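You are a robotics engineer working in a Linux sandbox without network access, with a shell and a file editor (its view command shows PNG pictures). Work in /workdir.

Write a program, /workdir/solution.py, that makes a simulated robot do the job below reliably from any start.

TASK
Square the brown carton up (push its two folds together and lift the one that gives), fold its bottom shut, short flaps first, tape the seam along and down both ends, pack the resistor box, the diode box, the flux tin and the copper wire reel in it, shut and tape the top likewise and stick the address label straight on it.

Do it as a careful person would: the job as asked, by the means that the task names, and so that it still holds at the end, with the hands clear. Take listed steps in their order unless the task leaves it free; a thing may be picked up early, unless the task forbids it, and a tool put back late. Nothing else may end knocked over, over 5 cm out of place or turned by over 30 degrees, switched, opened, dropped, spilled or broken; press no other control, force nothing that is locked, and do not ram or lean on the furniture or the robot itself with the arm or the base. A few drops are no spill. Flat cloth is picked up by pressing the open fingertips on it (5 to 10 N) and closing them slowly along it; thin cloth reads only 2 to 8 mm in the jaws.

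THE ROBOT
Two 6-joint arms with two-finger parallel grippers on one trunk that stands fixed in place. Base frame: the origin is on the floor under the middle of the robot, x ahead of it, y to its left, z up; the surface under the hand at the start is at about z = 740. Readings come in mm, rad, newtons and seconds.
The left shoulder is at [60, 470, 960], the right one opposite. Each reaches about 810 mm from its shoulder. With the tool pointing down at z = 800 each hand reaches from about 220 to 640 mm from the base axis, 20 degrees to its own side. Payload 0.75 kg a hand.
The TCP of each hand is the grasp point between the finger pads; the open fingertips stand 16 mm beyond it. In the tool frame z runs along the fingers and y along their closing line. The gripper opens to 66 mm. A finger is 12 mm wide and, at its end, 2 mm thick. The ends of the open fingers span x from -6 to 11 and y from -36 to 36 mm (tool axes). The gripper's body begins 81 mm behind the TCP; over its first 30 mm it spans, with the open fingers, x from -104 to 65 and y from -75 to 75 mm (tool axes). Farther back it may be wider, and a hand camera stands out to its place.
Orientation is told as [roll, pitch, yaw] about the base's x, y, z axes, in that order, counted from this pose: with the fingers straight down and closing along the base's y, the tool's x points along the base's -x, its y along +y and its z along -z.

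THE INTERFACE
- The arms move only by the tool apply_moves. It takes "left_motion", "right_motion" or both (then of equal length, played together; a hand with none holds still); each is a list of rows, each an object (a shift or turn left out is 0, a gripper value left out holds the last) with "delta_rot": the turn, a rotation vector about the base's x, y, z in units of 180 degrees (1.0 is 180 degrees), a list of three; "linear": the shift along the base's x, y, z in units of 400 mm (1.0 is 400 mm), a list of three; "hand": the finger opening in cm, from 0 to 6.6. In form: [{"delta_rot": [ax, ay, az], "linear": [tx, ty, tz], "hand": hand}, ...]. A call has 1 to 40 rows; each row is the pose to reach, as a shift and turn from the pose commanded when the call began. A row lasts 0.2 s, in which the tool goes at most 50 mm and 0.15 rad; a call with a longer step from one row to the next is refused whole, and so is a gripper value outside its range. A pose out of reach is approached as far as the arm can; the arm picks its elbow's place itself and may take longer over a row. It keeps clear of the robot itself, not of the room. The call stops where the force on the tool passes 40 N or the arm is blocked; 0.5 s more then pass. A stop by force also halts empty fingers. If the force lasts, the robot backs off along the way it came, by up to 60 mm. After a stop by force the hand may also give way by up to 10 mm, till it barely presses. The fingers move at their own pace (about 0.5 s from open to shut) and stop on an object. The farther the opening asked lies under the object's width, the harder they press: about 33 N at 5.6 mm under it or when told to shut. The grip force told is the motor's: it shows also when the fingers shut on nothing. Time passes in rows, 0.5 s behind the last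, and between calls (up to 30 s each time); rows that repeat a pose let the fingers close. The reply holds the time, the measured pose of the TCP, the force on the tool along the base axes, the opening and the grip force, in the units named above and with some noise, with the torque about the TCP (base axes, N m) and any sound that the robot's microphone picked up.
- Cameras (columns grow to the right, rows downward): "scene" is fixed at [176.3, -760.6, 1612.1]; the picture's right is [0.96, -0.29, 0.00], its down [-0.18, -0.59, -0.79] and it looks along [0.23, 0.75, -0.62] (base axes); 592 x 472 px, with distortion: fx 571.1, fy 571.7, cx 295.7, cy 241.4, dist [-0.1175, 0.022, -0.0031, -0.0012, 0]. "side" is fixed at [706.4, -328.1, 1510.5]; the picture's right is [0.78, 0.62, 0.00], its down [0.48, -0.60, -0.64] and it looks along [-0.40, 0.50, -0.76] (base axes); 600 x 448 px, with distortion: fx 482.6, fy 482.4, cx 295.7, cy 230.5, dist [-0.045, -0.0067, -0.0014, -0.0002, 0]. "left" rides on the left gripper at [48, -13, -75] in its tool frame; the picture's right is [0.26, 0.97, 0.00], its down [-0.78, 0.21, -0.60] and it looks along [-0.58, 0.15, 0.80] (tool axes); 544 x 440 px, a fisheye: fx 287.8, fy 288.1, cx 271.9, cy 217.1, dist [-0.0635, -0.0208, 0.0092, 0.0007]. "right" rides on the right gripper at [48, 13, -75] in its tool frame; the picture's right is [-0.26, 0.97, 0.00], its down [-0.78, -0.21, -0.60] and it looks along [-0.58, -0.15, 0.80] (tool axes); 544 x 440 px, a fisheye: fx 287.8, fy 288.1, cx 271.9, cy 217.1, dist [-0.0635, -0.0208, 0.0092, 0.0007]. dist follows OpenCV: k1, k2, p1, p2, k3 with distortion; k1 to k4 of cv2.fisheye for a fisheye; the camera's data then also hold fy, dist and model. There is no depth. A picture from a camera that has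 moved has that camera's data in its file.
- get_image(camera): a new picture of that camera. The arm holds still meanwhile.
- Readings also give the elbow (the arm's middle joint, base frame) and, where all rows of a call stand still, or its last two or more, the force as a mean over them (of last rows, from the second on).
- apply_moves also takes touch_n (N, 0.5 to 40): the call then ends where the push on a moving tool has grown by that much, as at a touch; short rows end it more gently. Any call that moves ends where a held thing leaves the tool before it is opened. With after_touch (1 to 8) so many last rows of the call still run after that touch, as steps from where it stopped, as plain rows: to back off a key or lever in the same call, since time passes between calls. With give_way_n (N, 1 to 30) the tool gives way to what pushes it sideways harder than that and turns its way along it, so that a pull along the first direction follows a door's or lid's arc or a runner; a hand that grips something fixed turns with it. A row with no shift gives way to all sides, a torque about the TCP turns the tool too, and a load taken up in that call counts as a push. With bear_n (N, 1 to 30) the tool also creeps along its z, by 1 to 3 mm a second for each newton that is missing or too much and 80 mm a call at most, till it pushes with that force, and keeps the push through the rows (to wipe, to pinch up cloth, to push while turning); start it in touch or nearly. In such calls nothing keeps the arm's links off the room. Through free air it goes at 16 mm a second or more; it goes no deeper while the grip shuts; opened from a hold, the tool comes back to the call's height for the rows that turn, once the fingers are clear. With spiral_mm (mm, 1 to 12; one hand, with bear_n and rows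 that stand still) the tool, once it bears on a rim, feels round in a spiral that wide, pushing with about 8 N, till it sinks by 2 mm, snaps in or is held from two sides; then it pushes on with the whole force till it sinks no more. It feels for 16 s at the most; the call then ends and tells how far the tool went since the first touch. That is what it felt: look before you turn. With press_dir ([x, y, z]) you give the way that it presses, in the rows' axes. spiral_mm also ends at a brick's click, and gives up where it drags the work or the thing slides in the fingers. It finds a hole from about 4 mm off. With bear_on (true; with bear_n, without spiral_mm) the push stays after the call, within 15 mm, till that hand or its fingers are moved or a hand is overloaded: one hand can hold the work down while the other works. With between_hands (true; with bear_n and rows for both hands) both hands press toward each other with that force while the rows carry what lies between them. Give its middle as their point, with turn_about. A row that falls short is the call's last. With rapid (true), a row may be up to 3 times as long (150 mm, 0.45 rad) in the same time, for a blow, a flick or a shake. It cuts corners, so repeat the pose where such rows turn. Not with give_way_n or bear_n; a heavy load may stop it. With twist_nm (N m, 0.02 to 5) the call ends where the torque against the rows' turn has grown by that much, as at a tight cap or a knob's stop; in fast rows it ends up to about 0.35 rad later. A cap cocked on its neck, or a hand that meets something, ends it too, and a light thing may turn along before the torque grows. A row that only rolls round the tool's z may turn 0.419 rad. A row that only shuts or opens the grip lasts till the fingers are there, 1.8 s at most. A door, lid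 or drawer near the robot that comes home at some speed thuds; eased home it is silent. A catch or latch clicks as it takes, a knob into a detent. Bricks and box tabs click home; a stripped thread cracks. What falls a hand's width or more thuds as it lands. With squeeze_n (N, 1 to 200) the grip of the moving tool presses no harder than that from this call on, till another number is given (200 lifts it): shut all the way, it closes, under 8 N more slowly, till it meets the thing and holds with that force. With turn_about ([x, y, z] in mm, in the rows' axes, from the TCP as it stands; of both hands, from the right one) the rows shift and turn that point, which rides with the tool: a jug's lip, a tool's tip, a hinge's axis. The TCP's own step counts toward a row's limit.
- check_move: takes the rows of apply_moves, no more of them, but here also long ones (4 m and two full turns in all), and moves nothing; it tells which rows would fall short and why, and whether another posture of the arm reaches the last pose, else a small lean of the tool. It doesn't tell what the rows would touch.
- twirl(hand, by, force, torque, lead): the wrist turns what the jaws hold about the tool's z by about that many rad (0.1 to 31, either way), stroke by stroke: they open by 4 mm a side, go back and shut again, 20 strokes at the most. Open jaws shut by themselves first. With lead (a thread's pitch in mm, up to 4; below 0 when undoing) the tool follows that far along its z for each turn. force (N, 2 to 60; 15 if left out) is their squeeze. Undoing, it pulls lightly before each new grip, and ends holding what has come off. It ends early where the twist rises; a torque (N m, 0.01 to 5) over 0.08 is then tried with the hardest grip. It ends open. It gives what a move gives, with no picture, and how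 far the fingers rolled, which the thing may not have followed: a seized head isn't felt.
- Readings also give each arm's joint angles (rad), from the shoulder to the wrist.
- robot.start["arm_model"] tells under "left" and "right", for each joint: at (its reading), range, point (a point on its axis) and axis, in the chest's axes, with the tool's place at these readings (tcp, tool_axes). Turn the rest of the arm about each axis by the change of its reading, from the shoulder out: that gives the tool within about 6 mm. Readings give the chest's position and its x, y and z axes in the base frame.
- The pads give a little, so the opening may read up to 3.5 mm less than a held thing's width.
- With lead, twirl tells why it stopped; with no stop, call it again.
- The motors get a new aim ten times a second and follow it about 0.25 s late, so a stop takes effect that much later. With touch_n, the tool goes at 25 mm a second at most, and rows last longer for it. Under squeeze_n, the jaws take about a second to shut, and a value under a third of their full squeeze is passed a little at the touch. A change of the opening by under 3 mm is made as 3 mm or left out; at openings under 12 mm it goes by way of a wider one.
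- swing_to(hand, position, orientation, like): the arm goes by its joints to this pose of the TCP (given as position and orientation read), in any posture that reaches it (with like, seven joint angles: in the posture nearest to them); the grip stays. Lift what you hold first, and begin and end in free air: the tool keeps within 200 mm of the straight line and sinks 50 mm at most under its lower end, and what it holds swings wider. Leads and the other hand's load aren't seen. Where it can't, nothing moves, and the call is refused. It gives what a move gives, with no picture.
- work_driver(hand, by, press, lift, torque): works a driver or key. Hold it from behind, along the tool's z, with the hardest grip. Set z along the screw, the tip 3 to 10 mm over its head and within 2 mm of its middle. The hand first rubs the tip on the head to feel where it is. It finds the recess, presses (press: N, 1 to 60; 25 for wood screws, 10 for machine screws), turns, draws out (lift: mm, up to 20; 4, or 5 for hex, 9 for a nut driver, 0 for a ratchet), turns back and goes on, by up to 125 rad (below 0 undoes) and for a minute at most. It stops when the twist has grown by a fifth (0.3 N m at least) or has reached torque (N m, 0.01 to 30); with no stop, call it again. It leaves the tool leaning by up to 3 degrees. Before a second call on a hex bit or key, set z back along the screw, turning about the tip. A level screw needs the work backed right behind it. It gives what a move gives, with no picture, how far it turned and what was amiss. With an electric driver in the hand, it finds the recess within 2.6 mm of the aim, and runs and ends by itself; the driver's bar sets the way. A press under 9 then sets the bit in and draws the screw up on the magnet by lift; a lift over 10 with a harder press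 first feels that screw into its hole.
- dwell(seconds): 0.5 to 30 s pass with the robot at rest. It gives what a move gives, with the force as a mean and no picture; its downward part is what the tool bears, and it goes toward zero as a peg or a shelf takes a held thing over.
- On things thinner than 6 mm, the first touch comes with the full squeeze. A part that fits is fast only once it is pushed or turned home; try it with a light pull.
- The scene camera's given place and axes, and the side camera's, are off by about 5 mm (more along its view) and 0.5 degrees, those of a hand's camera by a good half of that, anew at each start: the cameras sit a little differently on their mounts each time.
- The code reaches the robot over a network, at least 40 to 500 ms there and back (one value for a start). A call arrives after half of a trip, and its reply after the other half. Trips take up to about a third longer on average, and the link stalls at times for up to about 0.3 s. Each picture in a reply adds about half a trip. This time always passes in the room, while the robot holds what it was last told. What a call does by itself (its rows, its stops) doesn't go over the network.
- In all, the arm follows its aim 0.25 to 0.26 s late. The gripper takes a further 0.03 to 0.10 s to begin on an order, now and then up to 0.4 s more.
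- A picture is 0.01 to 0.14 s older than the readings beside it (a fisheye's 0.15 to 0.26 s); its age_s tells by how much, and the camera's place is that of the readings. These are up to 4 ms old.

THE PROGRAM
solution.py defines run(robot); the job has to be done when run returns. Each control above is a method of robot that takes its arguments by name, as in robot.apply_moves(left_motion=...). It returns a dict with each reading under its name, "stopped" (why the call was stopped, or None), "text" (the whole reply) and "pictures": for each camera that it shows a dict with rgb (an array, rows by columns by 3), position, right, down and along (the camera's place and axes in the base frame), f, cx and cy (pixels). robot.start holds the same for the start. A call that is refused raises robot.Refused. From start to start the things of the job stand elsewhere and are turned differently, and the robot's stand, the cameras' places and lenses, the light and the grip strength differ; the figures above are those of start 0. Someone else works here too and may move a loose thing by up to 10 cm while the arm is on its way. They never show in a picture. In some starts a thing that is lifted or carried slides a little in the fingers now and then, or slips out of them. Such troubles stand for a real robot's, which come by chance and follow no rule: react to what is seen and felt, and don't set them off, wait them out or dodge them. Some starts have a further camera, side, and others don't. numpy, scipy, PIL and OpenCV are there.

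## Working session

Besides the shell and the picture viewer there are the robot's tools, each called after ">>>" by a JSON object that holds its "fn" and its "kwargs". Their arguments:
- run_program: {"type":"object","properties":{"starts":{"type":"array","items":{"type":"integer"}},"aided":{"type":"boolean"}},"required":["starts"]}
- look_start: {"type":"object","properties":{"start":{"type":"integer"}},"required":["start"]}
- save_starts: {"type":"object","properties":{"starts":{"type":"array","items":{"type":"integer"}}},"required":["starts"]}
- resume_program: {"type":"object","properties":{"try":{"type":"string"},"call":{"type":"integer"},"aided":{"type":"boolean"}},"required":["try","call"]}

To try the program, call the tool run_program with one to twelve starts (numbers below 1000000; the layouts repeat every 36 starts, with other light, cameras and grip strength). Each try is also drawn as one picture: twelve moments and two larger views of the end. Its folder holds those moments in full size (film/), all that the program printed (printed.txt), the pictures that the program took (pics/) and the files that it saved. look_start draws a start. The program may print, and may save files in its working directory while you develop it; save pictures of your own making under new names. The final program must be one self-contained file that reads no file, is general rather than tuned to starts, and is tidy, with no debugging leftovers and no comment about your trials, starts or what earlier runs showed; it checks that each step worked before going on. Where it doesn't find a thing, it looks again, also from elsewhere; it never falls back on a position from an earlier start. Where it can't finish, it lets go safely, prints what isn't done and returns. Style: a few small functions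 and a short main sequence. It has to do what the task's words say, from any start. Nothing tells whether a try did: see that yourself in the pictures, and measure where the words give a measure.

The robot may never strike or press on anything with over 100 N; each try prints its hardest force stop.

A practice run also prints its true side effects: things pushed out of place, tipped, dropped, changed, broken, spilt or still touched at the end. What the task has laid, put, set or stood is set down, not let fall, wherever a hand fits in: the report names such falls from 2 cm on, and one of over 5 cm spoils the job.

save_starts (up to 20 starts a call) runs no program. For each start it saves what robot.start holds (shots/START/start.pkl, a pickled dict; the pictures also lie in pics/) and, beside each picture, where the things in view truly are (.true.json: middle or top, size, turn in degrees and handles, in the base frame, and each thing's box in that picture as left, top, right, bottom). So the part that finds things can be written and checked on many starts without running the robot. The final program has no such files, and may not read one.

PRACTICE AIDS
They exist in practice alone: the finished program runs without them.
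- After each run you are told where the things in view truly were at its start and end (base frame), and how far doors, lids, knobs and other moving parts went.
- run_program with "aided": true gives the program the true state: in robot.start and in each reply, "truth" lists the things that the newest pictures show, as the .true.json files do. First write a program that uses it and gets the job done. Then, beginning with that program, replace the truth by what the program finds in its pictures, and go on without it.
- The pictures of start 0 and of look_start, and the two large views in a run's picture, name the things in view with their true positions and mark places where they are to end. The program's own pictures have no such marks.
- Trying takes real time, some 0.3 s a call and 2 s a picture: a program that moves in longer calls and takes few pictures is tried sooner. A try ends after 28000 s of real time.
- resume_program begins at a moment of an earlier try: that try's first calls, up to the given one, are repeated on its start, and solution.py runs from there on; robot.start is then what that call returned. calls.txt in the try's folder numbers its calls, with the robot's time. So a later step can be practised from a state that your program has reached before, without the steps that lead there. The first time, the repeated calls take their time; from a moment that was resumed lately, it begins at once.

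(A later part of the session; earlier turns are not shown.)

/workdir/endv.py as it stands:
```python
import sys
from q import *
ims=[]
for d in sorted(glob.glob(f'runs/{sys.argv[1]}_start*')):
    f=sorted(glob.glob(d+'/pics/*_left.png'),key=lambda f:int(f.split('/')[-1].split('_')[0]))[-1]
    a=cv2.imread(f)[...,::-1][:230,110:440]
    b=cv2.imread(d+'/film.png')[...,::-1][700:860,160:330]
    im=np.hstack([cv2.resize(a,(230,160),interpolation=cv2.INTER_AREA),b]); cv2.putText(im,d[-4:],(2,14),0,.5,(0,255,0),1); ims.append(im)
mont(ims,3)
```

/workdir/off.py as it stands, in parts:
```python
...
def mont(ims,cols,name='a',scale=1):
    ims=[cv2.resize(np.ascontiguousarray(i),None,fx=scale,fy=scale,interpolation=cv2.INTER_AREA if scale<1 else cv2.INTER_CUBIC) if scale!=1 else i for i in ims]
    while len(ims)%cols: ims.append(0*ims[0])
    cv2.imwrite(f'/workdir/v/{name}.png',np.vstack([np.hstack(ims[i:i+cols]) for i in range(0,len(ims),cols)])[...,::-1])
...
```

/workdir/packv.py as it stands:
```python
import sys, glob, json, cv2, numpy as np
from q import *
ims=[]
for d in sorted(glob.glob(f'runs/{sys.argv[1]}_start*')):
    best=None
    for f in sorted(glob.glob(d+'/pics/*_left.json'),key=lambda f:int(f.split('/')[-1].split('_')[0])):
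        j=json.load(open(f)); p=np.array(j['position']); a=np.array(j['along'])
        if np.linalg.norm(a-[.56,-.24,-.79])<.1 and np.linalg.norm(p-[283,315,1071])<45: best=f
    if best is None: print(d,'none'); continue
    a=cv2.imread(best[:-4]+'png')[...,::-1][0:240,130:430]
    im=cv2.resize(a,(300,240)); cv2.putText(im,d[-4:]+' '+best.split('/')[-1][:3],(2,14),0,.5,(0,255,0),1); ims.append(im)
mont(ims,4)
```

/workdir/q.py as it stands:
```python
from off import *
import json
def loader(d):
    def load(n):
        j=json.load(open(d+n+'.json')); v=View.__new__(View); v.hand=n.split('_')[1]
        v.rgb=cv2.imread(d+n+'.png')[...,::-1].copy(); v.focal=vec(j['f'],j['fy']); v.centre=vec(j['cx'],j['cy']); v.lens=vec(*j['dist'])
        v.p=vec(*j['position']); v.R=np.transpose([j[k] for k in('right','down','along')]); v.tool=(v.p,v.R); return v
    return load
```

```bash
cd /workdir && cmp solution.py final_v9.py && echo same && wc solution.py && python3 endv.py 154 && cp v/a.png v/end154.png && python3 packv.py 154 && cp v/a.png v/pack154.png; ls runs | tail -20
```

```text
same
 2162 12430 93540 solution.py
152_start4165
152_start4166
152_start4167
152_start4168
152_start4169
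152_start4170
152_start4171
153_start4168
154_start4126
154_start4168
154_start4172
154_start4173
154_start4174
154_start4175
154_start4177
154_start4178
154_start4179
154_start4180
154_start4181
154_start4182
```

View /workdir/v/end154.png

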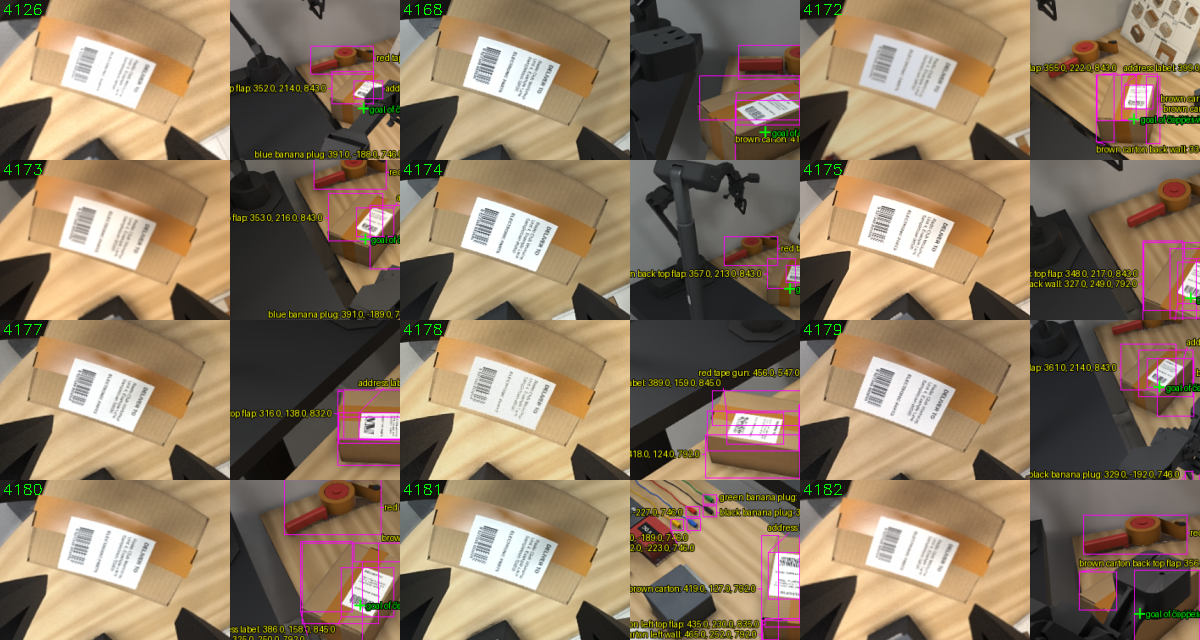

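View /workdir/v/pack154.png

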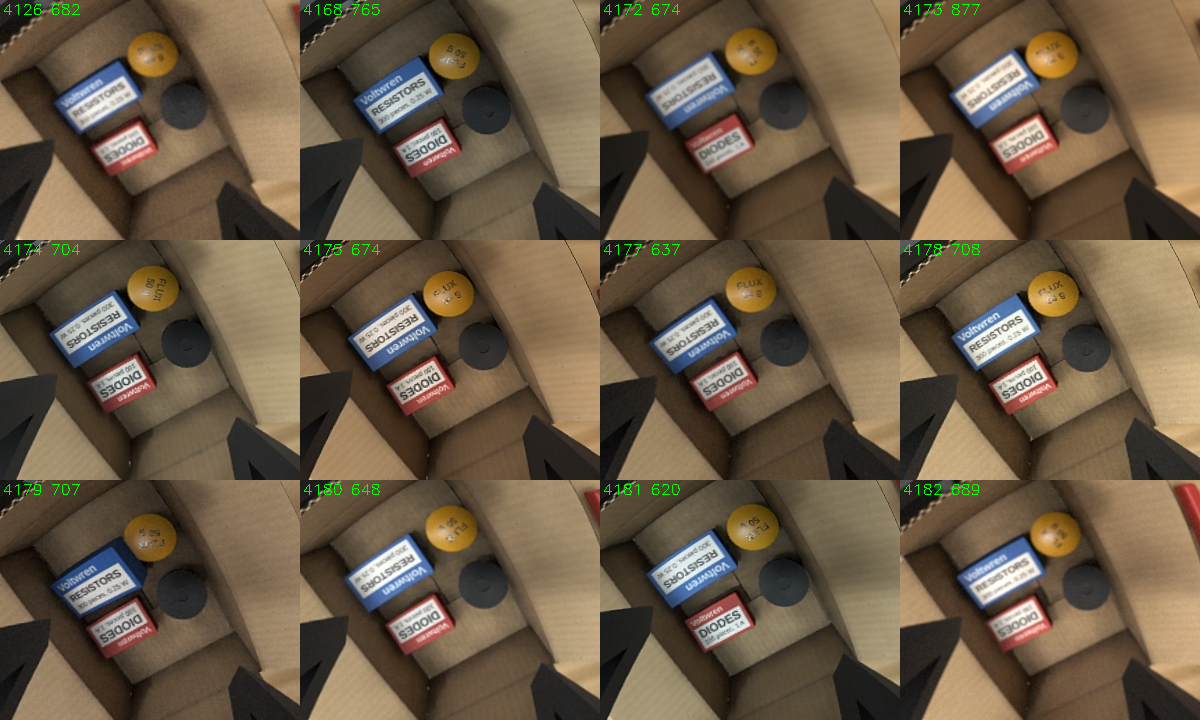

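```bash
cd /workdir && cat runs/154_start4173/printed.txt | cut -c1-300; ls runs/154_start4173; ls runs/154_start4173/film; ls runs/154_start4173/pics | wc -l
```

```text
move the flux tin out of the way: stopped in row 5 (right hand): the held thing left the tool; the commanded pose is now the measured one
move the flux tin out of the way: stopped in row 1 (right hand): the held thing left the tool; the commanded pose is now the measured one
tape the seam: the tape does not cover the seam and both ends
calls.txt
film
film.png
pics
printed.txt
solution.py
00_0s.png
01_56s.png
02_100s.png
03_174s.png
04_346s.png
05_491s.png
06_750s.png
07_977s.png
08_1202s.png
09_1486s.png
10_1739s.png
11_2050s.png
320
```

View /workdir/runs/154_start4173/film.png

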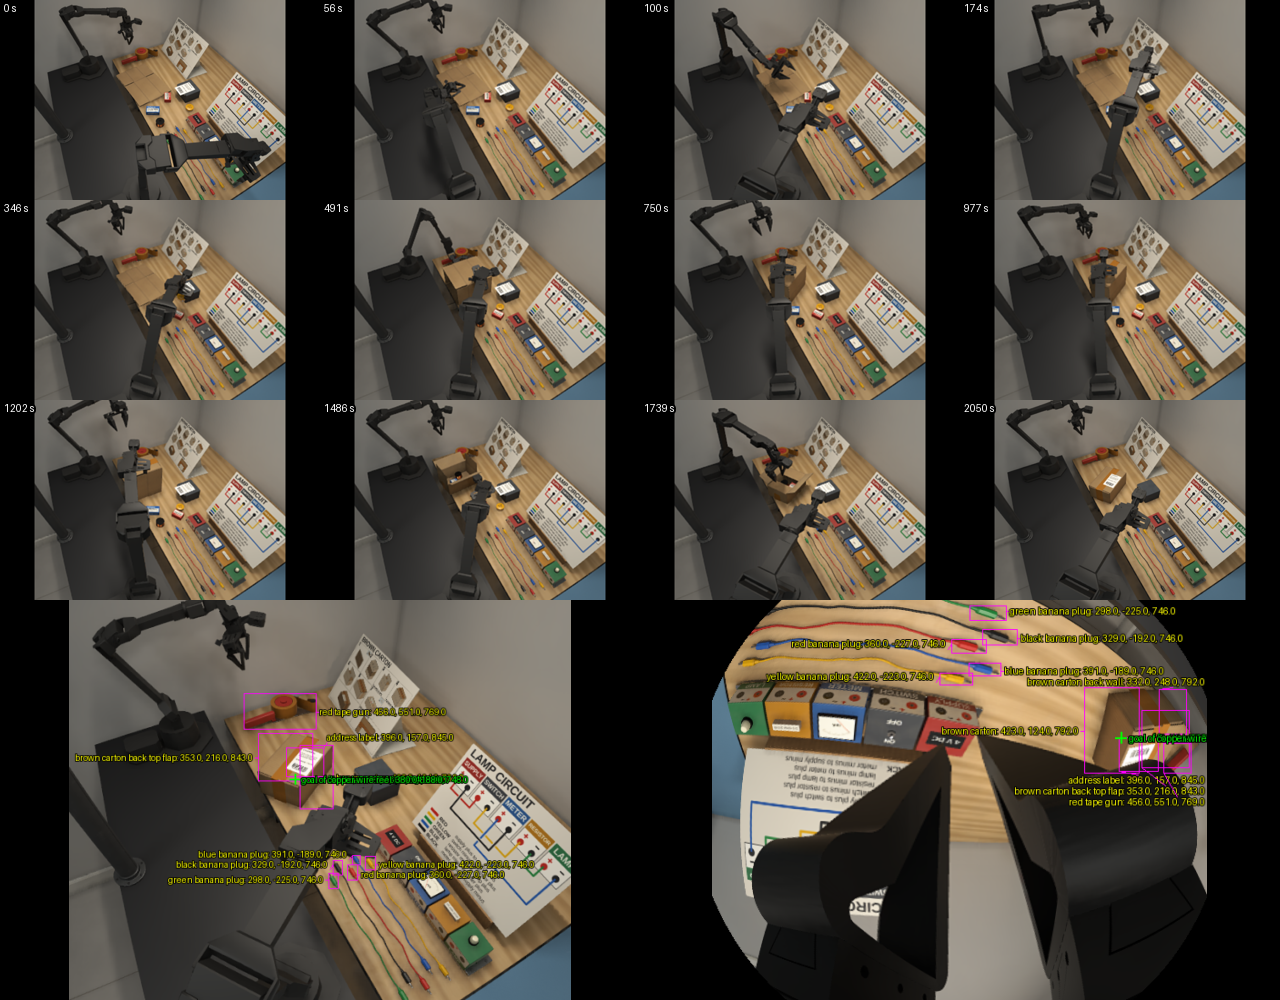

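```bash
cd /workdir && cat packv.py; ls runs/154_start4179/pics | grep png | sed -n '70,130p' | tr '\n' ' '; echo; ls runs/154_start4173/pics | grep png | tr '\n' ' '; grep -n "def " src/p4_steps.py | cut -c1-120
```

```text
import sys, glob, json, cv2, numpy as np
from q import *
ims=[]
for d in sorted(glob.glob(f'runs/{sys.argv[1]}_start*')):
    best=None
    for f in sorted(glob.glob(d+'/pics/*_left.json'),key=lambda f:int(f.split('/')[-1].split('_')[0])):
        j=json.load(open(f)); p=np.array(j['position']); a=np.array(j['along'])
        if np.linalg.norm(a-[.56,-.24,-.79])<.1 and np.linalg.norm(p-[283,315,1071])<45: best=f
    if best is None: print(d,'none'); continue
    a=cv2.imread(best[:-4]+'png')[...,::-1][0:240,130:430]
    im=cv2.resize(a,(300,240)); cv2.putText(im,d[-4:]+' '+best.split('/')[-1][:3],(2,14),0,.5,(0,255,0),1); ims.append(im)
mont(ims,4)
452_right.png 456_left.png 458_right.png 469_left.png 471_right.png 488_left.png 490_right.png 504_left.png 506_right.png 517_left.png 519_right.png 528_left.png 530_right.png 533_right.png 536_right.png 540_left.png 544_left.png 568_left.png 570_right.png 574_left.png 578_left.png 580_right.png 584_left.png 608_left.png 610_right.png 613_left.png 617_left.png 619_right.png 623_left.png 662_left.png 664_right.png 667_left.png 671_left.png 673_right.png 677_left.png 702_left.png 704_right.png 707_left.png 717_left.png 719_right.png 732_left.png 734_right.png 747_left.png 749_right.png 767_left.png 769_right.png 780_left.png 782_right.png 794_left.png 796_right.png 805_left.png 808_left.png 811_left.png 824_left.png 828_left.png 832_left.png 851_left.png 863_left.png 866_left.png 875_left.png 879_left.png 
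000_left.png 000_right.png 000_scene.png 000_side.png 007_right.png 010_right.png 015_right.png 018_right.png 022_right.png 026_right.png 030_right.png 036_right.png 040_right.png 045_left.png 049_left.png 052_left.png 056_left.png 060_left.png 064_left.png 068_left.png 073_left.png 077_left.png 082_left.png 086_left.png 092_left.png 097_left.png 099_right.png 1016_left.png 1029_left.png 102_right.png 1039_left.png 1043_left.png 1045_right.png 1049_left.png 1051_right.png 1054_right.png 106_right.png 1081_left.png 110_left.png 112_right.png 117_right.png 144_left.png 146_right.png 151_right.png 168_left.png 170_right.png 175_right.png 197_left.png 199_right.png 204_right.png 227_left.png 229_right.png 233_left.png 235_right.png 250_left.png 253_right.png 299_left.png 301_right.png 315_right.png 318_right.png 328_right.png 331_right.png 345_left.png 349_left.png 358_left.png 361_left.png 380_left.png 382_right.png 399_left.png 401_right.png 414_left.png 416_right.png 426_left.png 429_left.png 432_left.png 445_left.png 449_left.png 470_left.png 483_left.png 493_left.png 497_left.png 499_right.png 503_left.png 505_right.png 510_left.png 512_right.png 518_left.png 520_right.png 524_left.png 526_right.png 530_left.png 532_right.png 541_left.png 544_left.png 548_left.png 559_left.png 565_left.png 583_left.png 596_left.png 606_left.png 610_left.png 612_right.png 616_left.png 618_right.png 630_left.png 632_right.png 649_left.png 651_right.png 667_left.png 669_right.png 682_left.png 684_right.png 694_left.png 696_right.png 699_right.png 702_left.png 706_left.png 708_right.png 713_left.png 733_left.png 735_right.png 738_left.png 742_left.png 744_right.png 748_left.png 768_left.png 770_right.png 773_left.png 777_left.png 779_right.png 783_right.png 807_left.png 809_right.png 813_left.png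 834_left.png 836_right.png 839_left.png 843_left.png 845_right.png 850_left.png 872_left.png 874_right.png 877_left.png 887_left.png 889_right.png 902_left.png 904_right.png 920_left.png 922_right.png 937_left.png 939_right.png 949_left.png 951_right.png 961_left.png 963_right.png 972_left.png 975_left.png 978_left.png 992_left.png 999_left.png 5:def require(condition, complaint):
10:def withdraw(g):
21:def release(g):
36:def step(name, tries=4):
38:    def decorate(act):
39:        def attempt(g, *arguments):
52:def calibrate(g):
70:def grasp(good, heading, tilt):
77:def behind(pose):
82:def fixtures(g):
88:def obstacles(g, name):
92:def best_grasp(hand, good, blocks):
96:    def room(heading, tilt):
107:def slide(arm, start, end, force):
117:def best_press(good, away, blocks):
121:    def rated(hand, heading, tilt, off):
131:def draw_out(g, name):
146:def lower(arm, pose):
156:def straddle(g, arm, pose):
168:def pick(g, arm, name):
192:def set_down(arm, pose, above):
202:def put_good_back(g):
210:def flat_spot(g):
215:def in_the_way(g, points):
222:def is_awkward(g, name):
228:def parking_spot(g, hands, good, toward, others):
246:def park(g, name, toward=None):
262:def find_things(g):
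269:def clear_table(g):
282:def drag(g, flat, goal):
284:    def turn_left(y):
293:def lay_ready(g):
304:def fold_cage(floor, hand, y, z, tilt=30, heading=85, grip=9.5):
311:def press_in(g, station, depths, force):
320:def cage_folds(g, floor):
322:    def cages(out, left, right):
327:    def feel(axis):
351:def press_folds(g, floors, lift, shear, force, left_tilt=30):
366:def pop(g, floors):
375:def reopen(g, box):
381:    def cages(out, left, right):
400:def overfold(g, floor):
402:    def arc(shear, up=0):
418:def square_up(g):
431:def stand_up(g, grip, slant, goal, swivel):
436:    def pose(pitch, along, round_by, lift=15):
458:def on_flap(box, flap, angle, off, R, radius, aside=0):
466:def fold(g, station, start, end, width):
475:def expect(g, **flaps):
479:def clamp(g, arm):
491:def unclamp(g, arm):
497:def crease(g, flap, seconds=5):
501:    def pose(inward, z):
517:def stand_on_top(g):
525:def push_shorts_singly(g):
547:def push_shorts(g, box):
548:    def station(angle, off):
558:def fold_shorts(g):
570:def fold_longs(g):
573:    def station(angle, off):
586:def on_wall(hand, box, roll, lean, inward):
592:def squeeze(g, box, force):
596:def sidestep(box, y, yaw):
602:def shove(g, box, goal):
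604:    def pose(place, inward):
614:def steer(g, box, goal):
616:    def station(place, inward, up=10):
629:def sweep(g, box, goal, wall, side):
631:    def pose(place, back, z):
642:def nudge(g, box, way):
646:    def pose(out, z):
657:def line_up(g):
673:def tip_over(g):
684:    def station(key, inward, up=0):
702:def stand_on_bottom(g):
712:def splay(g):
715:    def station(angle, off):
730:def haul(g, y, yaw):
741:def pack(g, name):
752:def pack_goods(g):
753:    def room(name):
765:def pack_all(g):
774:def hold_down(g, box):
785:def gun_arc(gun):
793:def round_gun(g):
798:def room_to_raise(g, gun):
805:def roomy_spot(g, gun):
807:    def merit_of(spot):
816:def gun_move(g, gun, lower):
827:def reach_gun(g):
829:    def room(R):
846:def take_gun(g):
870:def put_gun_back(g):
885:    def pose(slope, up=0):
898:def is_home(g):
906:def return_gun(g):
914:def roll_tape(g, box):
918:    def pose(x, z, lean, y=0):
923:    def roll(*points, **options):
928:    def roll_wall(end, lean, heights, rips):
963:def tape(g):
982:def shut(g):
990:def label_pose(label, back=0, x=0, z=0):
996:def pinch_label(g, label):
1007:def take_label(g, label):
1016:def lay_label(g, spot):
1018:    def finger(x, z):
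1036:def stick_label(g):
```

```bash
cd /workdir && python3 - <<'E'
import cv2, numpy as np
from q import *
ims=[]
for f in ['497_left','499_right','503_left','505_right','510_left','512_right','530_left','532_right','610_left','612_right','616_left','618_right']:
    a=cv2.imread(f'runs/154_start4173/pics/{f}.png')[...,::-1]
    im=cv2.resize(a,(380,307)); cv2.putText(im,f,(2,14),0,.5,(0,255,0),1); ims.append(im)
mont(ims,4)
import shutil; shutil.copy('v/a.png','v/b.png')
ims=[]
for f in ['617_left','623_left','667_left','671_left','677_left','707_left']:
    a=cv2.imread(f'runs/154_start4179/pics/{f}.png')[...,::-1]
    im=a.copy(); cv2.putText(im,f,(2,14),0,.5,(0,255,0),1); ims.append(im)
mont(ims,3)
E
sed -n 700,775p src/p4_steps.py; sed -n 912,990p src/p4_steps.py
```

```text
@step('stand the carton on its bottom')
def stand_on_bottom(g):
    if find_carton(g).shape['lie'] == 'on end':
        stand_up(g, vec(-96, 0, 112), 10, carton_at((385, 182, 792.5), 32, closed=True, shear=92), 0)
        unclamp(g, g.left)
    require(find_carton(g).shape['lie'] == 'standing', 'it has slipped back')


# ---------------------------------------------------------------- packing

@step('open the long flaps wide')
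def splay(g):
    box = find_carton(g)

    def station(angle, off):
        return {LEFT: on_flap(box, 'left', angle, -off, aim(0, -10), 56),
                RIGHT: on_flap(box, 'right', angle, -off, aim(5, 45), 56)}

    start = max(box.shape['left'], box.shape['right'])
    g.travel(raised(station(start, 28), 70), 0)
    g.go(raised(station(start, 28), 35), exact=True)
    g.go(station(start, 25), *[station(angle, 3) for angle in np.linspace(start, -100, 11)], mm=6, hold=10)
    g.go(station(-70, 8), station(-50, 8), raised(station(-40, 20), 70), mm=10)
    expect(g, left=-50, right=-50)
    box = find_carton(g)
    require(max(box.shape['left'], box.shape['right']) < -40, 'they spring back')


@step('move the open carton')
def haul(g, y, yaw):
    box = find_carton(g)
    side = np.sign(y - box.p[1])
    sweep(g, box, sidestep(box, y, yaw), 75 * side, side)
    require(abs(find_carton(g).p[1] - y) < 15, 'it does not follow')


# Each good's place along the carton, out of the short flaps' sweep, and the long wall that it goes to.
SLOTS = dict(zip(GOODS, ((-34, -1), (34, -1), (-40, 1), (27, 1))))


def pack(g, name):
    (x, side), box = SLOTS[name], find_carton(g)
    pick(g, g.left, name)
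    length, width, height = g.known[name].shape['size']
    g.left.rise(955)
    tip = x, side * (76 - length / 2 + (length - width) / 3), 748 + height - 14 - box.p[2]
    set_down(g.left, box.pose(tip, turn(Y, -10 * np.sign(x)) @ aim(90 * side - 12 * (side > 0), 20)), 190)
    expect(g)


@step('pack the goods', tries=6)
def pack_goods(g):
    def room(name):
        return min(best_grasp(LEFT, g.known[name], obstacles(g, name))[0], 2)

    find_label(g)
    while unpacked(g):
        find_goods(g)
        name = max(g.known, key=room)
        if room(name) < 0:
            park(g, name, (390, 10))
        pack(g, name)


def pack_all(g):
    splay(g)
    haul(g, 285, 5)
    pack_goods(g)
    haul(g, 184, 30)


# ---------------------------------------------------------------- taping

def hold_down(g, box):
    """Press both long flaps shut with the right hand's open fingertips."""


def roll_tape(g, box):
    """One pass: up the far wall, along the seam and down the near wall, then cut."""
    arm, top = g.left, box.shifted(z=55)

    def pose(x, z, lean, y=0):
        """The roller's place from the middle of the top, and the gun's lean."""
        angle, roller = g.grip
        return top.pose((x, y, z), turn(Y, lean) @ np.array([-Z, X, -Y]).T @ gun_axes(angle).T, roller)

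    def roll(*points, **options):
        g.sounds = ''
        arm.go(*[pose(*point) for point in points], **options)
        return g.sounds.count('rip')

    def roll_wall(end, lean, heights, rips):
        """Press harder each time till the tape is heard; the gun yields, so the roller runs 20 mm lower than told."""
        for depth in (44, 54, 64):
            rips -= roll(*[(end * (125 - depth), z + 20, lean) for z in heights], mm=3.5, hold=2)
            if rips <= 0:
                return

    arm.lever = g.grip[1]
    roll((145, 20, 17, 100), (140, -35, 17, 45), (135, -50, 17), mm=20, exact=True)
    find_gun_in_hand(g)
    roll((120, -52, 17), mm=5)
    roll_wall(1, 17, (-58, -58, -58, -8), 3)
    roll((90, 30, 15), (84, 31, 14), (74, 18, 14), mm=3.5, hold=1)
    laid = roll((72, 9, 14), push=(0, 0, -10), mm=4, hold=3) + roll((30, 9, 10), mm=5, hold=1)
    require(laid >= 2, 'the tape does not catch')
    side = top.pose((-20, -60, 0), aim(55, 48))
    g.right.shift(z=25, push=(0, 0, 0))
    g.right.go(raised(side, 25), width=20, exact=True)
    g.right.go(raised(side, 2), mm=6)
    g.right.go(raised(side, -3), push=(0, 0, -16), hold=3)
    roll((-40, 9, -5), (-112, 9, -18), mm=5, hold=1)
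    roll((-122, 16, -30), (-138, 8, -56), push=(0, 0, 0), mm=5, hold=1)
    roll((-138, -5, -56), exact=True)
    with contextlib.suppress(Setback):
        find_gun_in_hand(g)
    roll((-120, -5, -56), mm=4)
    roll_wall(-1, -56, (-14, -14, -14, -56), 1)
    roll((-105, -48, -38), mm=4, rad=0.04, hold=2)
    roll((-150, -45, -38), mm=5, hold=1)
    roll((-160, 35, -33), mm=8)
    roll((-140, 85, -20, 40), mm=15)
    arm.lever = TIP


@step('tape the seam', tries=5)
def tape(g):
    if g.carton.shape['left'] == 90 and not len(untaped(g)):
        return
    line_up(g)
    hold_down(g, g.carton)
    box = find_carton(g)
    take_gun(g)
    roll_tape(g, box)
    g.right.shift(0, -30, 60, push=(0, 0, 0))
    g.holding.clear()
    g.right.travel(REST[RIGHT])
    try:
        return_gun(g)
    except Unfinished as what:
        print(f'Not done: {what}.')
    expect(g)
    require(not len(untaped(g)), 'the tape does not cover the seam and both ends')


def shut(g):
    fold_shorts(g)
    fold_longs(g)
    tape(g)


# ---------------------------------------------------------------- the label

def label_pose(label, back=0, x=0, z=0):
```

View /workdir/v/b.png

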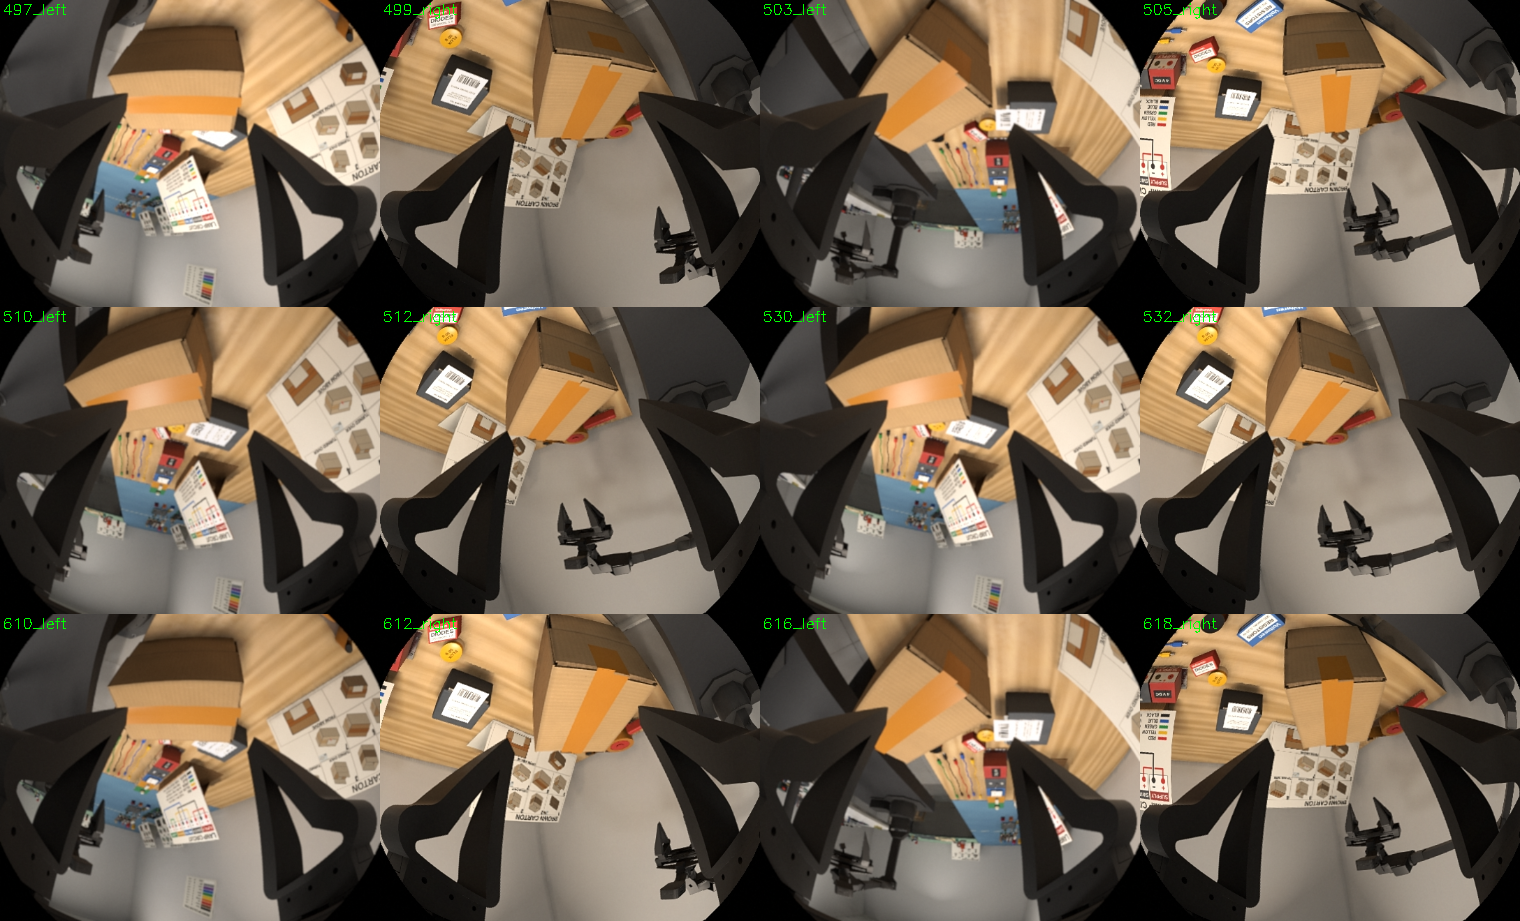

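View /workdir/v/a.png

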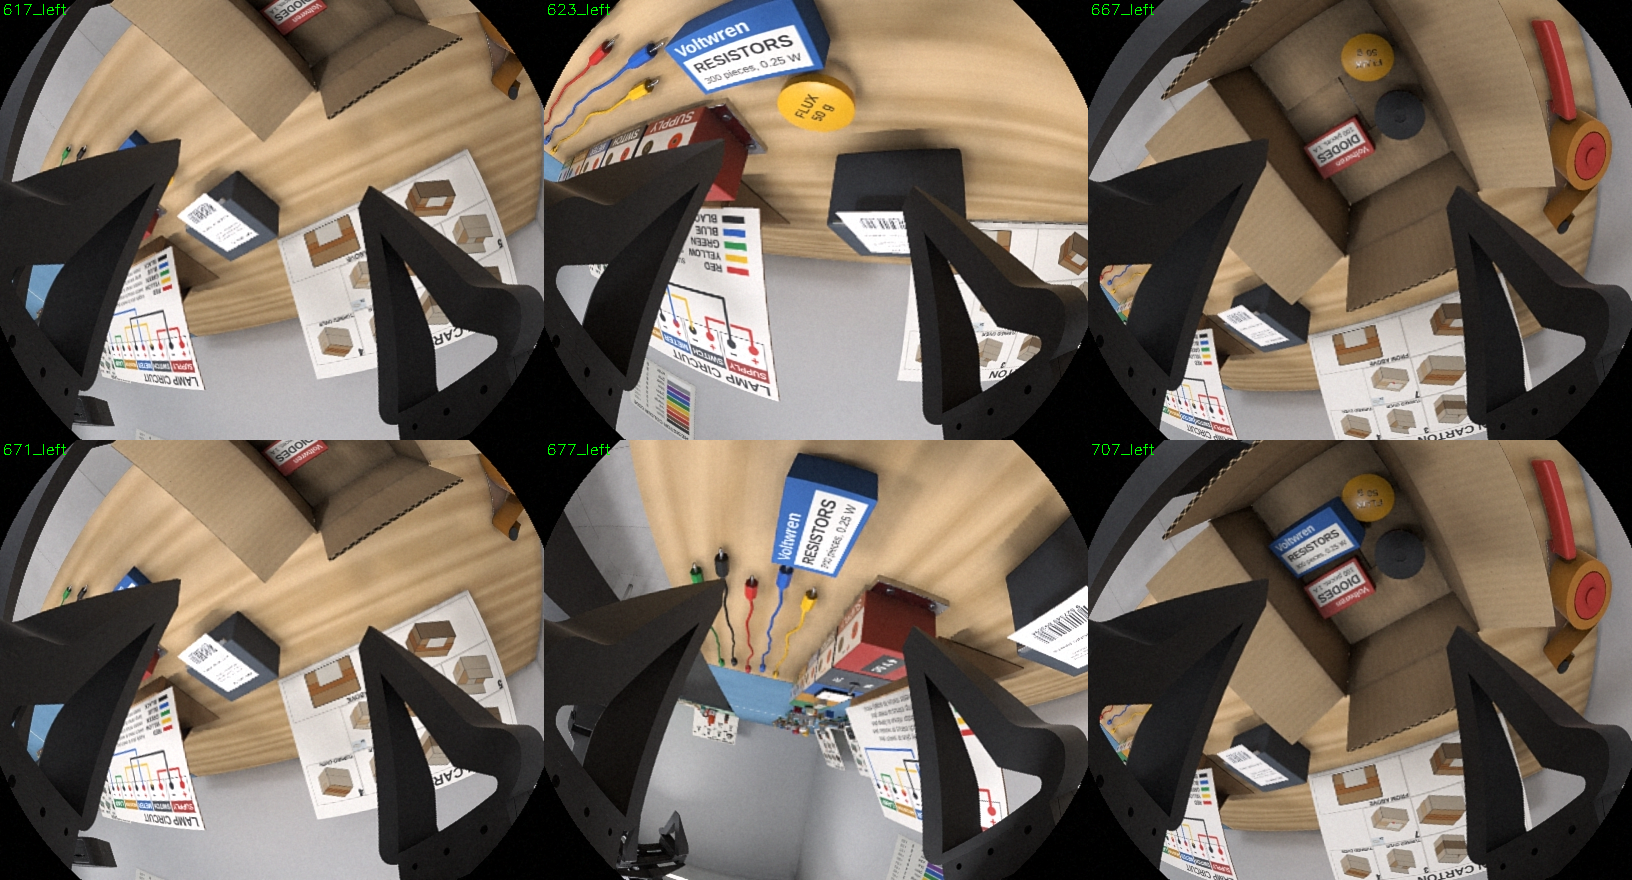

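```bash
cd /workdir && python3 - <<'E'
import cv2, numpy as np
from q import *
ims=[]
for f in ['667_left','707_left','717_left','732_left','747_left','767_left']:
    a=cv2.imread(f'runs/154_start4179/pics/{f}.png')[...,::-1][0:300,90:470]
    im=cv2.resize(a,(475,375)); cv2.putText(im,f,(2,14),0,.5,(0,255,0),1); ims.append(im)
mont(ims,3)
E
sed -n 66,201p src/p4_steps.py; grep -n "^GOODS" -A8 src/*.py | cut -c1-200; awk 'NR>=676 && NR<=708' runs/154_start4179/calls.txt | cut -c1-200
```

```text
# ---------------------------------------------------------------- the goods

def grasp(good, heading, tilt):
    """The pose that takes a good from above, across its width, toward its far end."""
    length, width, height = good.shape['size']
    ahead = turn(Z, heading) @ ((length - width) / 3 + 5, 0, height / 2 - 14)
    return at(good.p + ahead, aim(heading, tilt))


def behind(pose):
    """Where the hand looks at what it is to take with this pose."""
    return pose[0] - 110 * pose[1][:, 2] + 10 * Z, pose[1]


def fixtures(g):
    """The label, with the space under it, and its feeder, widened by the berth that they are given."""
    return [block_of(g.label.shifted(x, 0, -38, size=(length + 2 * g.berth, width + 2 * g.berth, 76)))
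            for x, length, width in ((0, 114, 76), (26, 120, 118))]


def obstacles(g, name):
    return [block_of(g.known[other]) for other in g.known if other != name] + fixtures(g) + g.blocks


def best_grasp(hand, good, blocks):
    """The clearance and the heading and tilt of the grasp that has the most room."""
    length, width, _ = good.shape['size']

    def room(heading, tilt):
        pose = grasp(good, heading, tilt)
        reach = min(leeway(inverse(hand, near)) for near in (pose, raised(pose, 110), behind(pose)))
        balls = np.vstack([hand_balls(pose, min(OPEN, width + 18)), hand_balls(behind(pose)) + (0, 0, 0, -10)])
        return min(clearance(balls, blocks), 12, 400 * reach - 24)

    headings = good.yaw + np.arange(0, 360, 180 if length > width else 15)
    ways = [(room(*way), *way) for way in itertools.product(headings, (12, 20, 28, 36))]
    return max(ways, key=lambda way: way[0] - abs(way[2] - 20) / 8)


def slide(arm, start, end, force):
    """Press the fingertips on a thing and slide it over the table."""
    way = end[0] - start[0]
    arm.rig.travel({arm.hand: raised(start, 105)}, 20)
    arm.go(raised(start, 20), mm=18, exact=True)
    up = arm.land(start, -force * Z)
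    arm.go(raised(end, up), push=force * (0.4 * way / max(norm(way), 20) - Z), mm=8, rad=0.04, hold=1)
    arm.shift(z=100, push=(0, 0, 0))


def best_press(good, away, blocks):
    """The hand and the pose to press on a good's top and slide it away, with a fingertip far back lest it tip."""
    top = good.point(0, 0, good.shape['size'][2] / 2 - 2)

    def rated(hand, heading, tilt, off):
        pose = at(top + off * away, aim(-heading * SIDE[hand], tilt))
        reach = min(leeway(inverse(hand, near)) for near in (pose, raised(pose, 105)))
        back = min(10 * abs(pose[1][:, 1] @ away) - off, 12)
        return min(clearance(hand_balls(pose, 20), blocks), 8, 400 * reach - 24) - tilt / 8 + back / 2, hand, pose

    ways = itertools.product(HANDS, range(0, 91, 15), (14, 24, 34, 44), (-4, 0, 4, 8, 12))
    return max(itertools.starmap(rated, ways), key=lambda way: way[0])[1:]


def draw_out(g, name):
    """Slide a good away from the label and its feeder if the open fingers would brush those."""
    for _ in range(3):
        good, label = g.known[name], g.label
        if max(best_grasp(hand, good, fixtures(g))[0] for hand in HANDS) >= 4:
            return
        x, y, _ = label.local(good.p)
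        away = turn(Z, label.yaw - np.sign(y) * np.interp(x, (-55, -25), (0, 45))) @ -X
        hand, (p, R) = best_press(good, away, obstacles(g, name))
        slide(g.arms[hand], (p, R), (p + 35 * away, R), 6)
        g.survey = None
        if norm(find_good(g, name).p - good.p) > 10:
            return


def lower(arm, pose):
    """Come down to a pose in stages. Returns False if the hand is held up on the way."""
    arm.go(raised(pose, 35), exact=True)
    for up in (23, 11, 0):
        arm.go(raised(pose, up), mm=12)
        if arm.error()[2] < -9:
            return False
    return True


def straddle(g, arm, pose):
    """Lower the open fingers round a good. If one comes down on something, try a little to either side."""
    aside = 0
    for _ in range(3):
        if lower(arm, (pose[0] + aside * pose[1][:, 1], pose[1])):
            return g.settle(arm.hand)
        aside = -aside or np.copysign(6, -arm.error()[:3] @ pose[1][:, 1])
    if clearance(hand_balls(pose), fixtures(g)) < 10:
        g.berth += 4
    raise Setback('a finger comes down on something')


def pick(g, arm, name):
    """Lift a good, after a last look from just above it."""
    least = min(0, best_grasp(arm.hand, g.known[name], obstacles(g, name))[0]) - 4
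    for _ in range(3):
        before = g.known[name]
        room, heading, tilt = best_grasp(arm.hand, before, obstacles(g, name))
        require(room > least, 'it has been moved to where this hand cannot take it')
        g.travel({arm.hand: behind(grasp(before, heading, tilt))}, OPEN)
        good = find_good(g, name, arm)
        swung = (good.yaw - before.yaw + 90) % 180 - 90
        if norm(good.p - before.p) < 15 and abs(swung) < 12:
            break
    else:
        raise Setback('it does not stay in its place')
    pose, width = grasp(good, heading + swung, tilt), good.shape['size'][1]
    g.survey = None
    arm.go(raised(pose, 80), width=min(OPEN, width + 18))
    straddle(g, arm, pose)
    arm.grip(0)
    require(abs(arm.width() - width) < 6, 'it is not in the fingers')
    g.taken = arm, pose
    arm.go(raised(pose, 110))


def set_down(arm, pose, above):
    arm.travel(raised(pose, above), mm=25)
    arm.go(raised(pose, 45), exact=True)
    arm.go(raised(pose, 1), mm=8, hold=1)
    arm.rig.taken = None
    arm.grip(min(OPEN, arm.width() + 11), hold=3)
    arm.go(raised(pose, 40), mm=10)
    arm.go(raised(pose, above))


src/p3_find.py:5:GOODS = {'resistor box': (84, 50, 30), 'diode box': (66, 44, 28), 'flux tin': (51, 51, 26),
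src/p3_find.py-6-         'copper wire reel': (52, 52, 32)}
src/p3_find.py-7-# For each flap: the outward normal of its wall, and how far out and up its hinge is.
src/p3_find.py-8-HINGES = {'near': (-X, 110, 47), 'far': (X, 110, 47), 'right': (-Y, 75, 51), 'left': (Y, 75, 51)}
src/p3_find.py-9-# How the standing carton is turned in each of its other ways to lie.
src/p3_find.py-10-LIES = {'standing': np.eye(3), 'on end': turn(Y, -90), 'lying': turn(Y, -90) @ turn(Z, -90)}
src/p3_find.py-11-
src/p3_find.py-12-
src/p3_find.py-13-def carton_at(p, yaw, **shape):
676 1344.9 s apply_moves
677 1347.2 s apply_moves
678 1348.3 s apply_moves
679 1351.0 s apply_moves
680 1354.2 s apply_moves
681 1359.9 s dwell
682 1361.7 s apply_moves
683 1365.0 s apply_moves
684 1366.3 s apply_moves
685 1368.6 s apply_moves
686 1370.9 s apply_moves
687 1372.1 s dwell
688 1372.3 s get_image
689 1373.5 s dwell
690 1373.8 s get_image
691 1378.0 s apply_moves
692 1381.1 s apply_moves
693 1382.2 s apply_moves
694 1383.3 s apply_moves
695 1384.4 s apply_moves
696 1387.1 s apply_moves
697 1389.0 s apply_moves
698 1390.3 s swing_to
699 1391.2 s swing_to
700 1396.9 s dwell
701 1398.4 s apply_moves
702 1401.5 s apply_moves
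703 1402.8 s apply_moves
704 1405.9 s apply_moves
705 1408.2 s apply_moves
706 1409.5 s dwell
707 1409.7 s get_image
708 1411.0 s dwell
```

View /workdir/v/a.png

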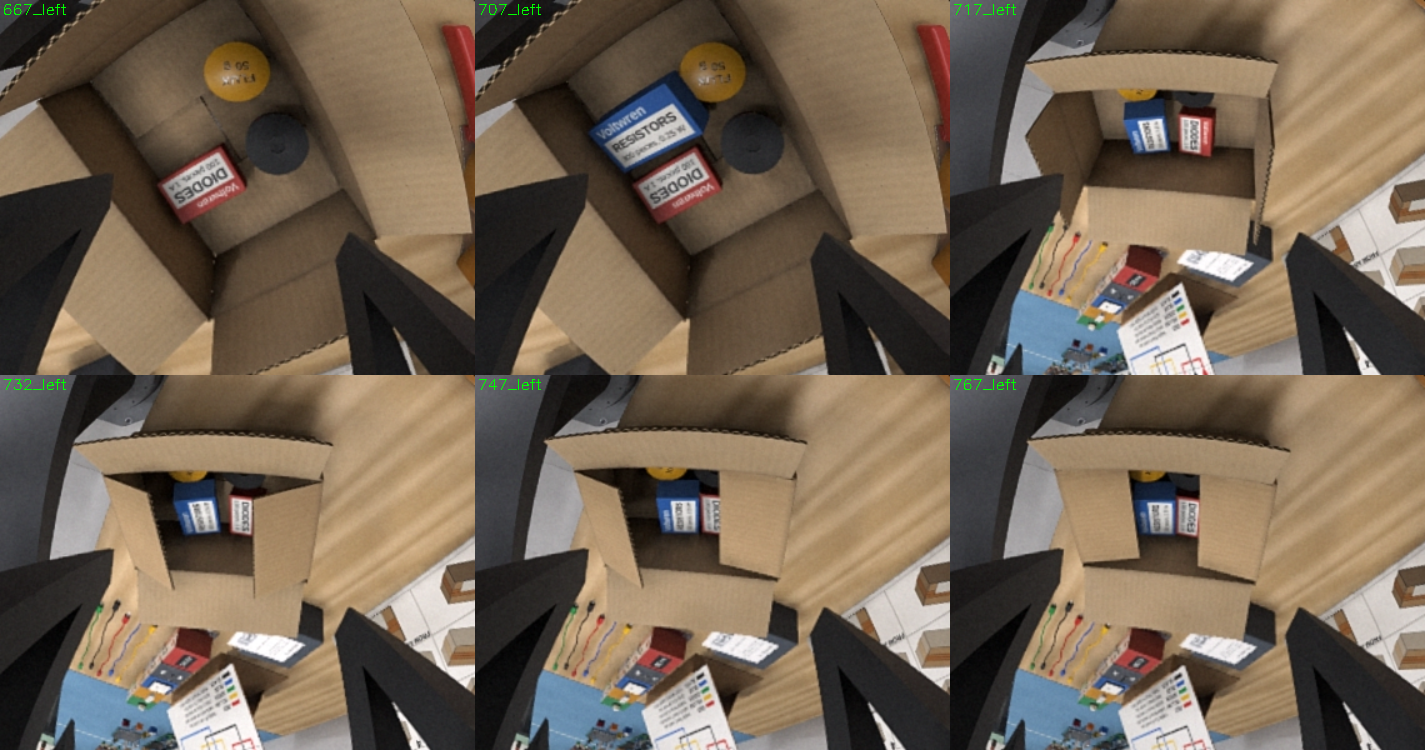

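```bash
cd /workdir && cat mk.py; cat src/p5_main.py; ls src; tail -40 runs/153_start4168/solution.py; awk 'NR>=536 && NR<=625' runs/154_start4179/calls.txt | cut -c1-60 | grep -n get_image
```

```text
# python3 mk.py [final] [stop=K] [real=carton,good] [quit] [resume=RUN:STAGE] [x=extra.py]
import sys,re,pickle,zlib,base64,glob
o=dict(a.split('=') if '=' in a else (a,1) for a in sys.argv[1:])
P=['p1_core','p2_camera','p3_find','p3b_fit','p3c_look','p4_steps','p5_main']; rd=lambda f:open(f'/workdir/src/{f}.py').read()
s=''.join(map(rd,P))
if 'final' not in o:
    s=s.replace("    if score(way[None], 3).max() >","    QUALITY[:] = score(way[None], 3)[:, 0]\n    if score(way[None], 3).max() >").replace("        if merit(box, views, doubt=0.48)","        QUALITY[:] = [merit(box, views) / (merit(box, views) - merit(box, views, doubt=1))]\n        if merit(box, views, doubt=0.48)")+"\nQUALITY = []\n"
    res=''
    if 'resume' in o:
        SS=[]
        for one in o['resume'].split(','):
            run,st=one.split(':')
            for d in sorted(glob.glob(f'/workdir/runs/{run}')):
                S=pickle.load(open(d+'/states.pkl','rb')).get(int(st))
                if S: SS.append(S); print('resume',d.split('/')[-1],'call',S['call'])
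        res=base64.b64encode(zlib.compress(pickle.dumps(SS))).decode()
    names=[n for n in re.findall(r'^def (\w+)',rd('p4_steps')+rd('p3c_look'),re.M) if n not in('require','step','first_found','looks','survey','look')]
    real=o.get('real','all'); real='carton,good,label,gun,grip,tape,packed,stuck' if real=='all' else real
    s+=f"\nSTOP={o.get('stop',99)}; REAL={real.split(',')}; QUIT={o.get('quit',0)}; TRACE={o.get('trace',0)}; STEPNAMES={set(names)}\nRESUME='{res}'\n"+rd('dev')
    if 'x' in o: s+='\n'+rd(o['x'])
compile(s,'s','exec'); open('/workdir/solution.py','w').write(s)


# ---------------------------------------------------------------- the job

JOB = (calibrate, clear_table, square_up, stand_on_top, push_shorts_singly, shut, tip_over, stand_on_bottom,
       pack_all, shut, stick_label)


def run(robot):
    g = Rig(robot)
    try:
        for arm in g.arms.values():
            arm.anchor()
        for stage in JOB:
            stage(g)
        g.travel({})
    except (Setback, Unfinished) as what:
        withdraw(g)
        print(f'Not done: {what}, and all that comes after it.')
dev.py
dry.py
p1_core.py
p2_camera.py
p3_find.py
p3b_fit.py
p3c_look.py
p4_steps.py
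p5_main.py
x1.py
x2.py
x3.py
x4.py
x5.py
x6.py
x7.py
x8.py
x9.py
    g.right.go(*[label_pose(spot, 0, x, z) for x, z in ((12, 55), (8, 40), (4, 25), (1, 12), (0, 8))], mm=4, hold=1)
    g.left.travel(finger(25, 100), 40)
    g.left.go(finger(25, 25), exact=True)
    g.left.go(finger(25, -2), push=(0, 0, -8), mm=5, hold=3)
    g.right.grip(12)
    g.right.go(label_pose(spot, 39, 0, 8), mm=4)
    g.right.go(label_pose(spot, 108, 0, 60), label_pose(spot, 135, 0, 140))
    g.left.go(finger(25, 15), finger(-35, 15), push=(0, 0, 0))
    g.left.go(finger(-35, -2), push=(0, 0, -8), mm=5, hold=3)
    g.left.go(finger(-35, 100), push=(0, 0, 0))
    g.right.swing(REST[RIGHT], 1)


@step('stick the label on')
def stick_label(g):
    box, label = find_carton(g), find_label(g)
    slant = min(45, np.interp(label.p[1], (-40, 40), (17, 45)) - label.yaw)
    take_label(g, label.shifted(slant=slant))
    lay_label(g, box.shifted(0, -32, 54, slant=slant))
    if abs(find_stuck_label(g).yaw - box.yaw) > 8:
        raise Unfinished('stick the label on straight')


# ---------------------------------------------------------------- the job

JOB = (calibrate, clear_table, square_up, stand_on_top, push_shorts_singly, shut, tip_over, stand_on_bottom,
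       pack_all, shut, stick_label)


def run(robot):
    g = Rig(robot)
    try:
        for arm in g.arms.values():
            arm.anchor()
        for stage in JOB:
            stage(g)
        g.travel({})
    except (Setback, Unfinished) as what:
        withdraw(g)
        print(f'Not done: {what}, and all that comes after it.')
17:552 1125.8 s get_image
19:554 1127.2 s get_image
22:557 1134.0 s get_image
26:561 1139.8 s get_image
28:563 1141.3 s get_image
32:567 1153.2 s get_image
70:605 1209.7 s get_image
72:607 1211.2 s get_image
75:610 1217.5 s get_image
79:614 1223.2 s get_image
81:616 1224.7 s get_image
85:620 1235.3 s get_image
```

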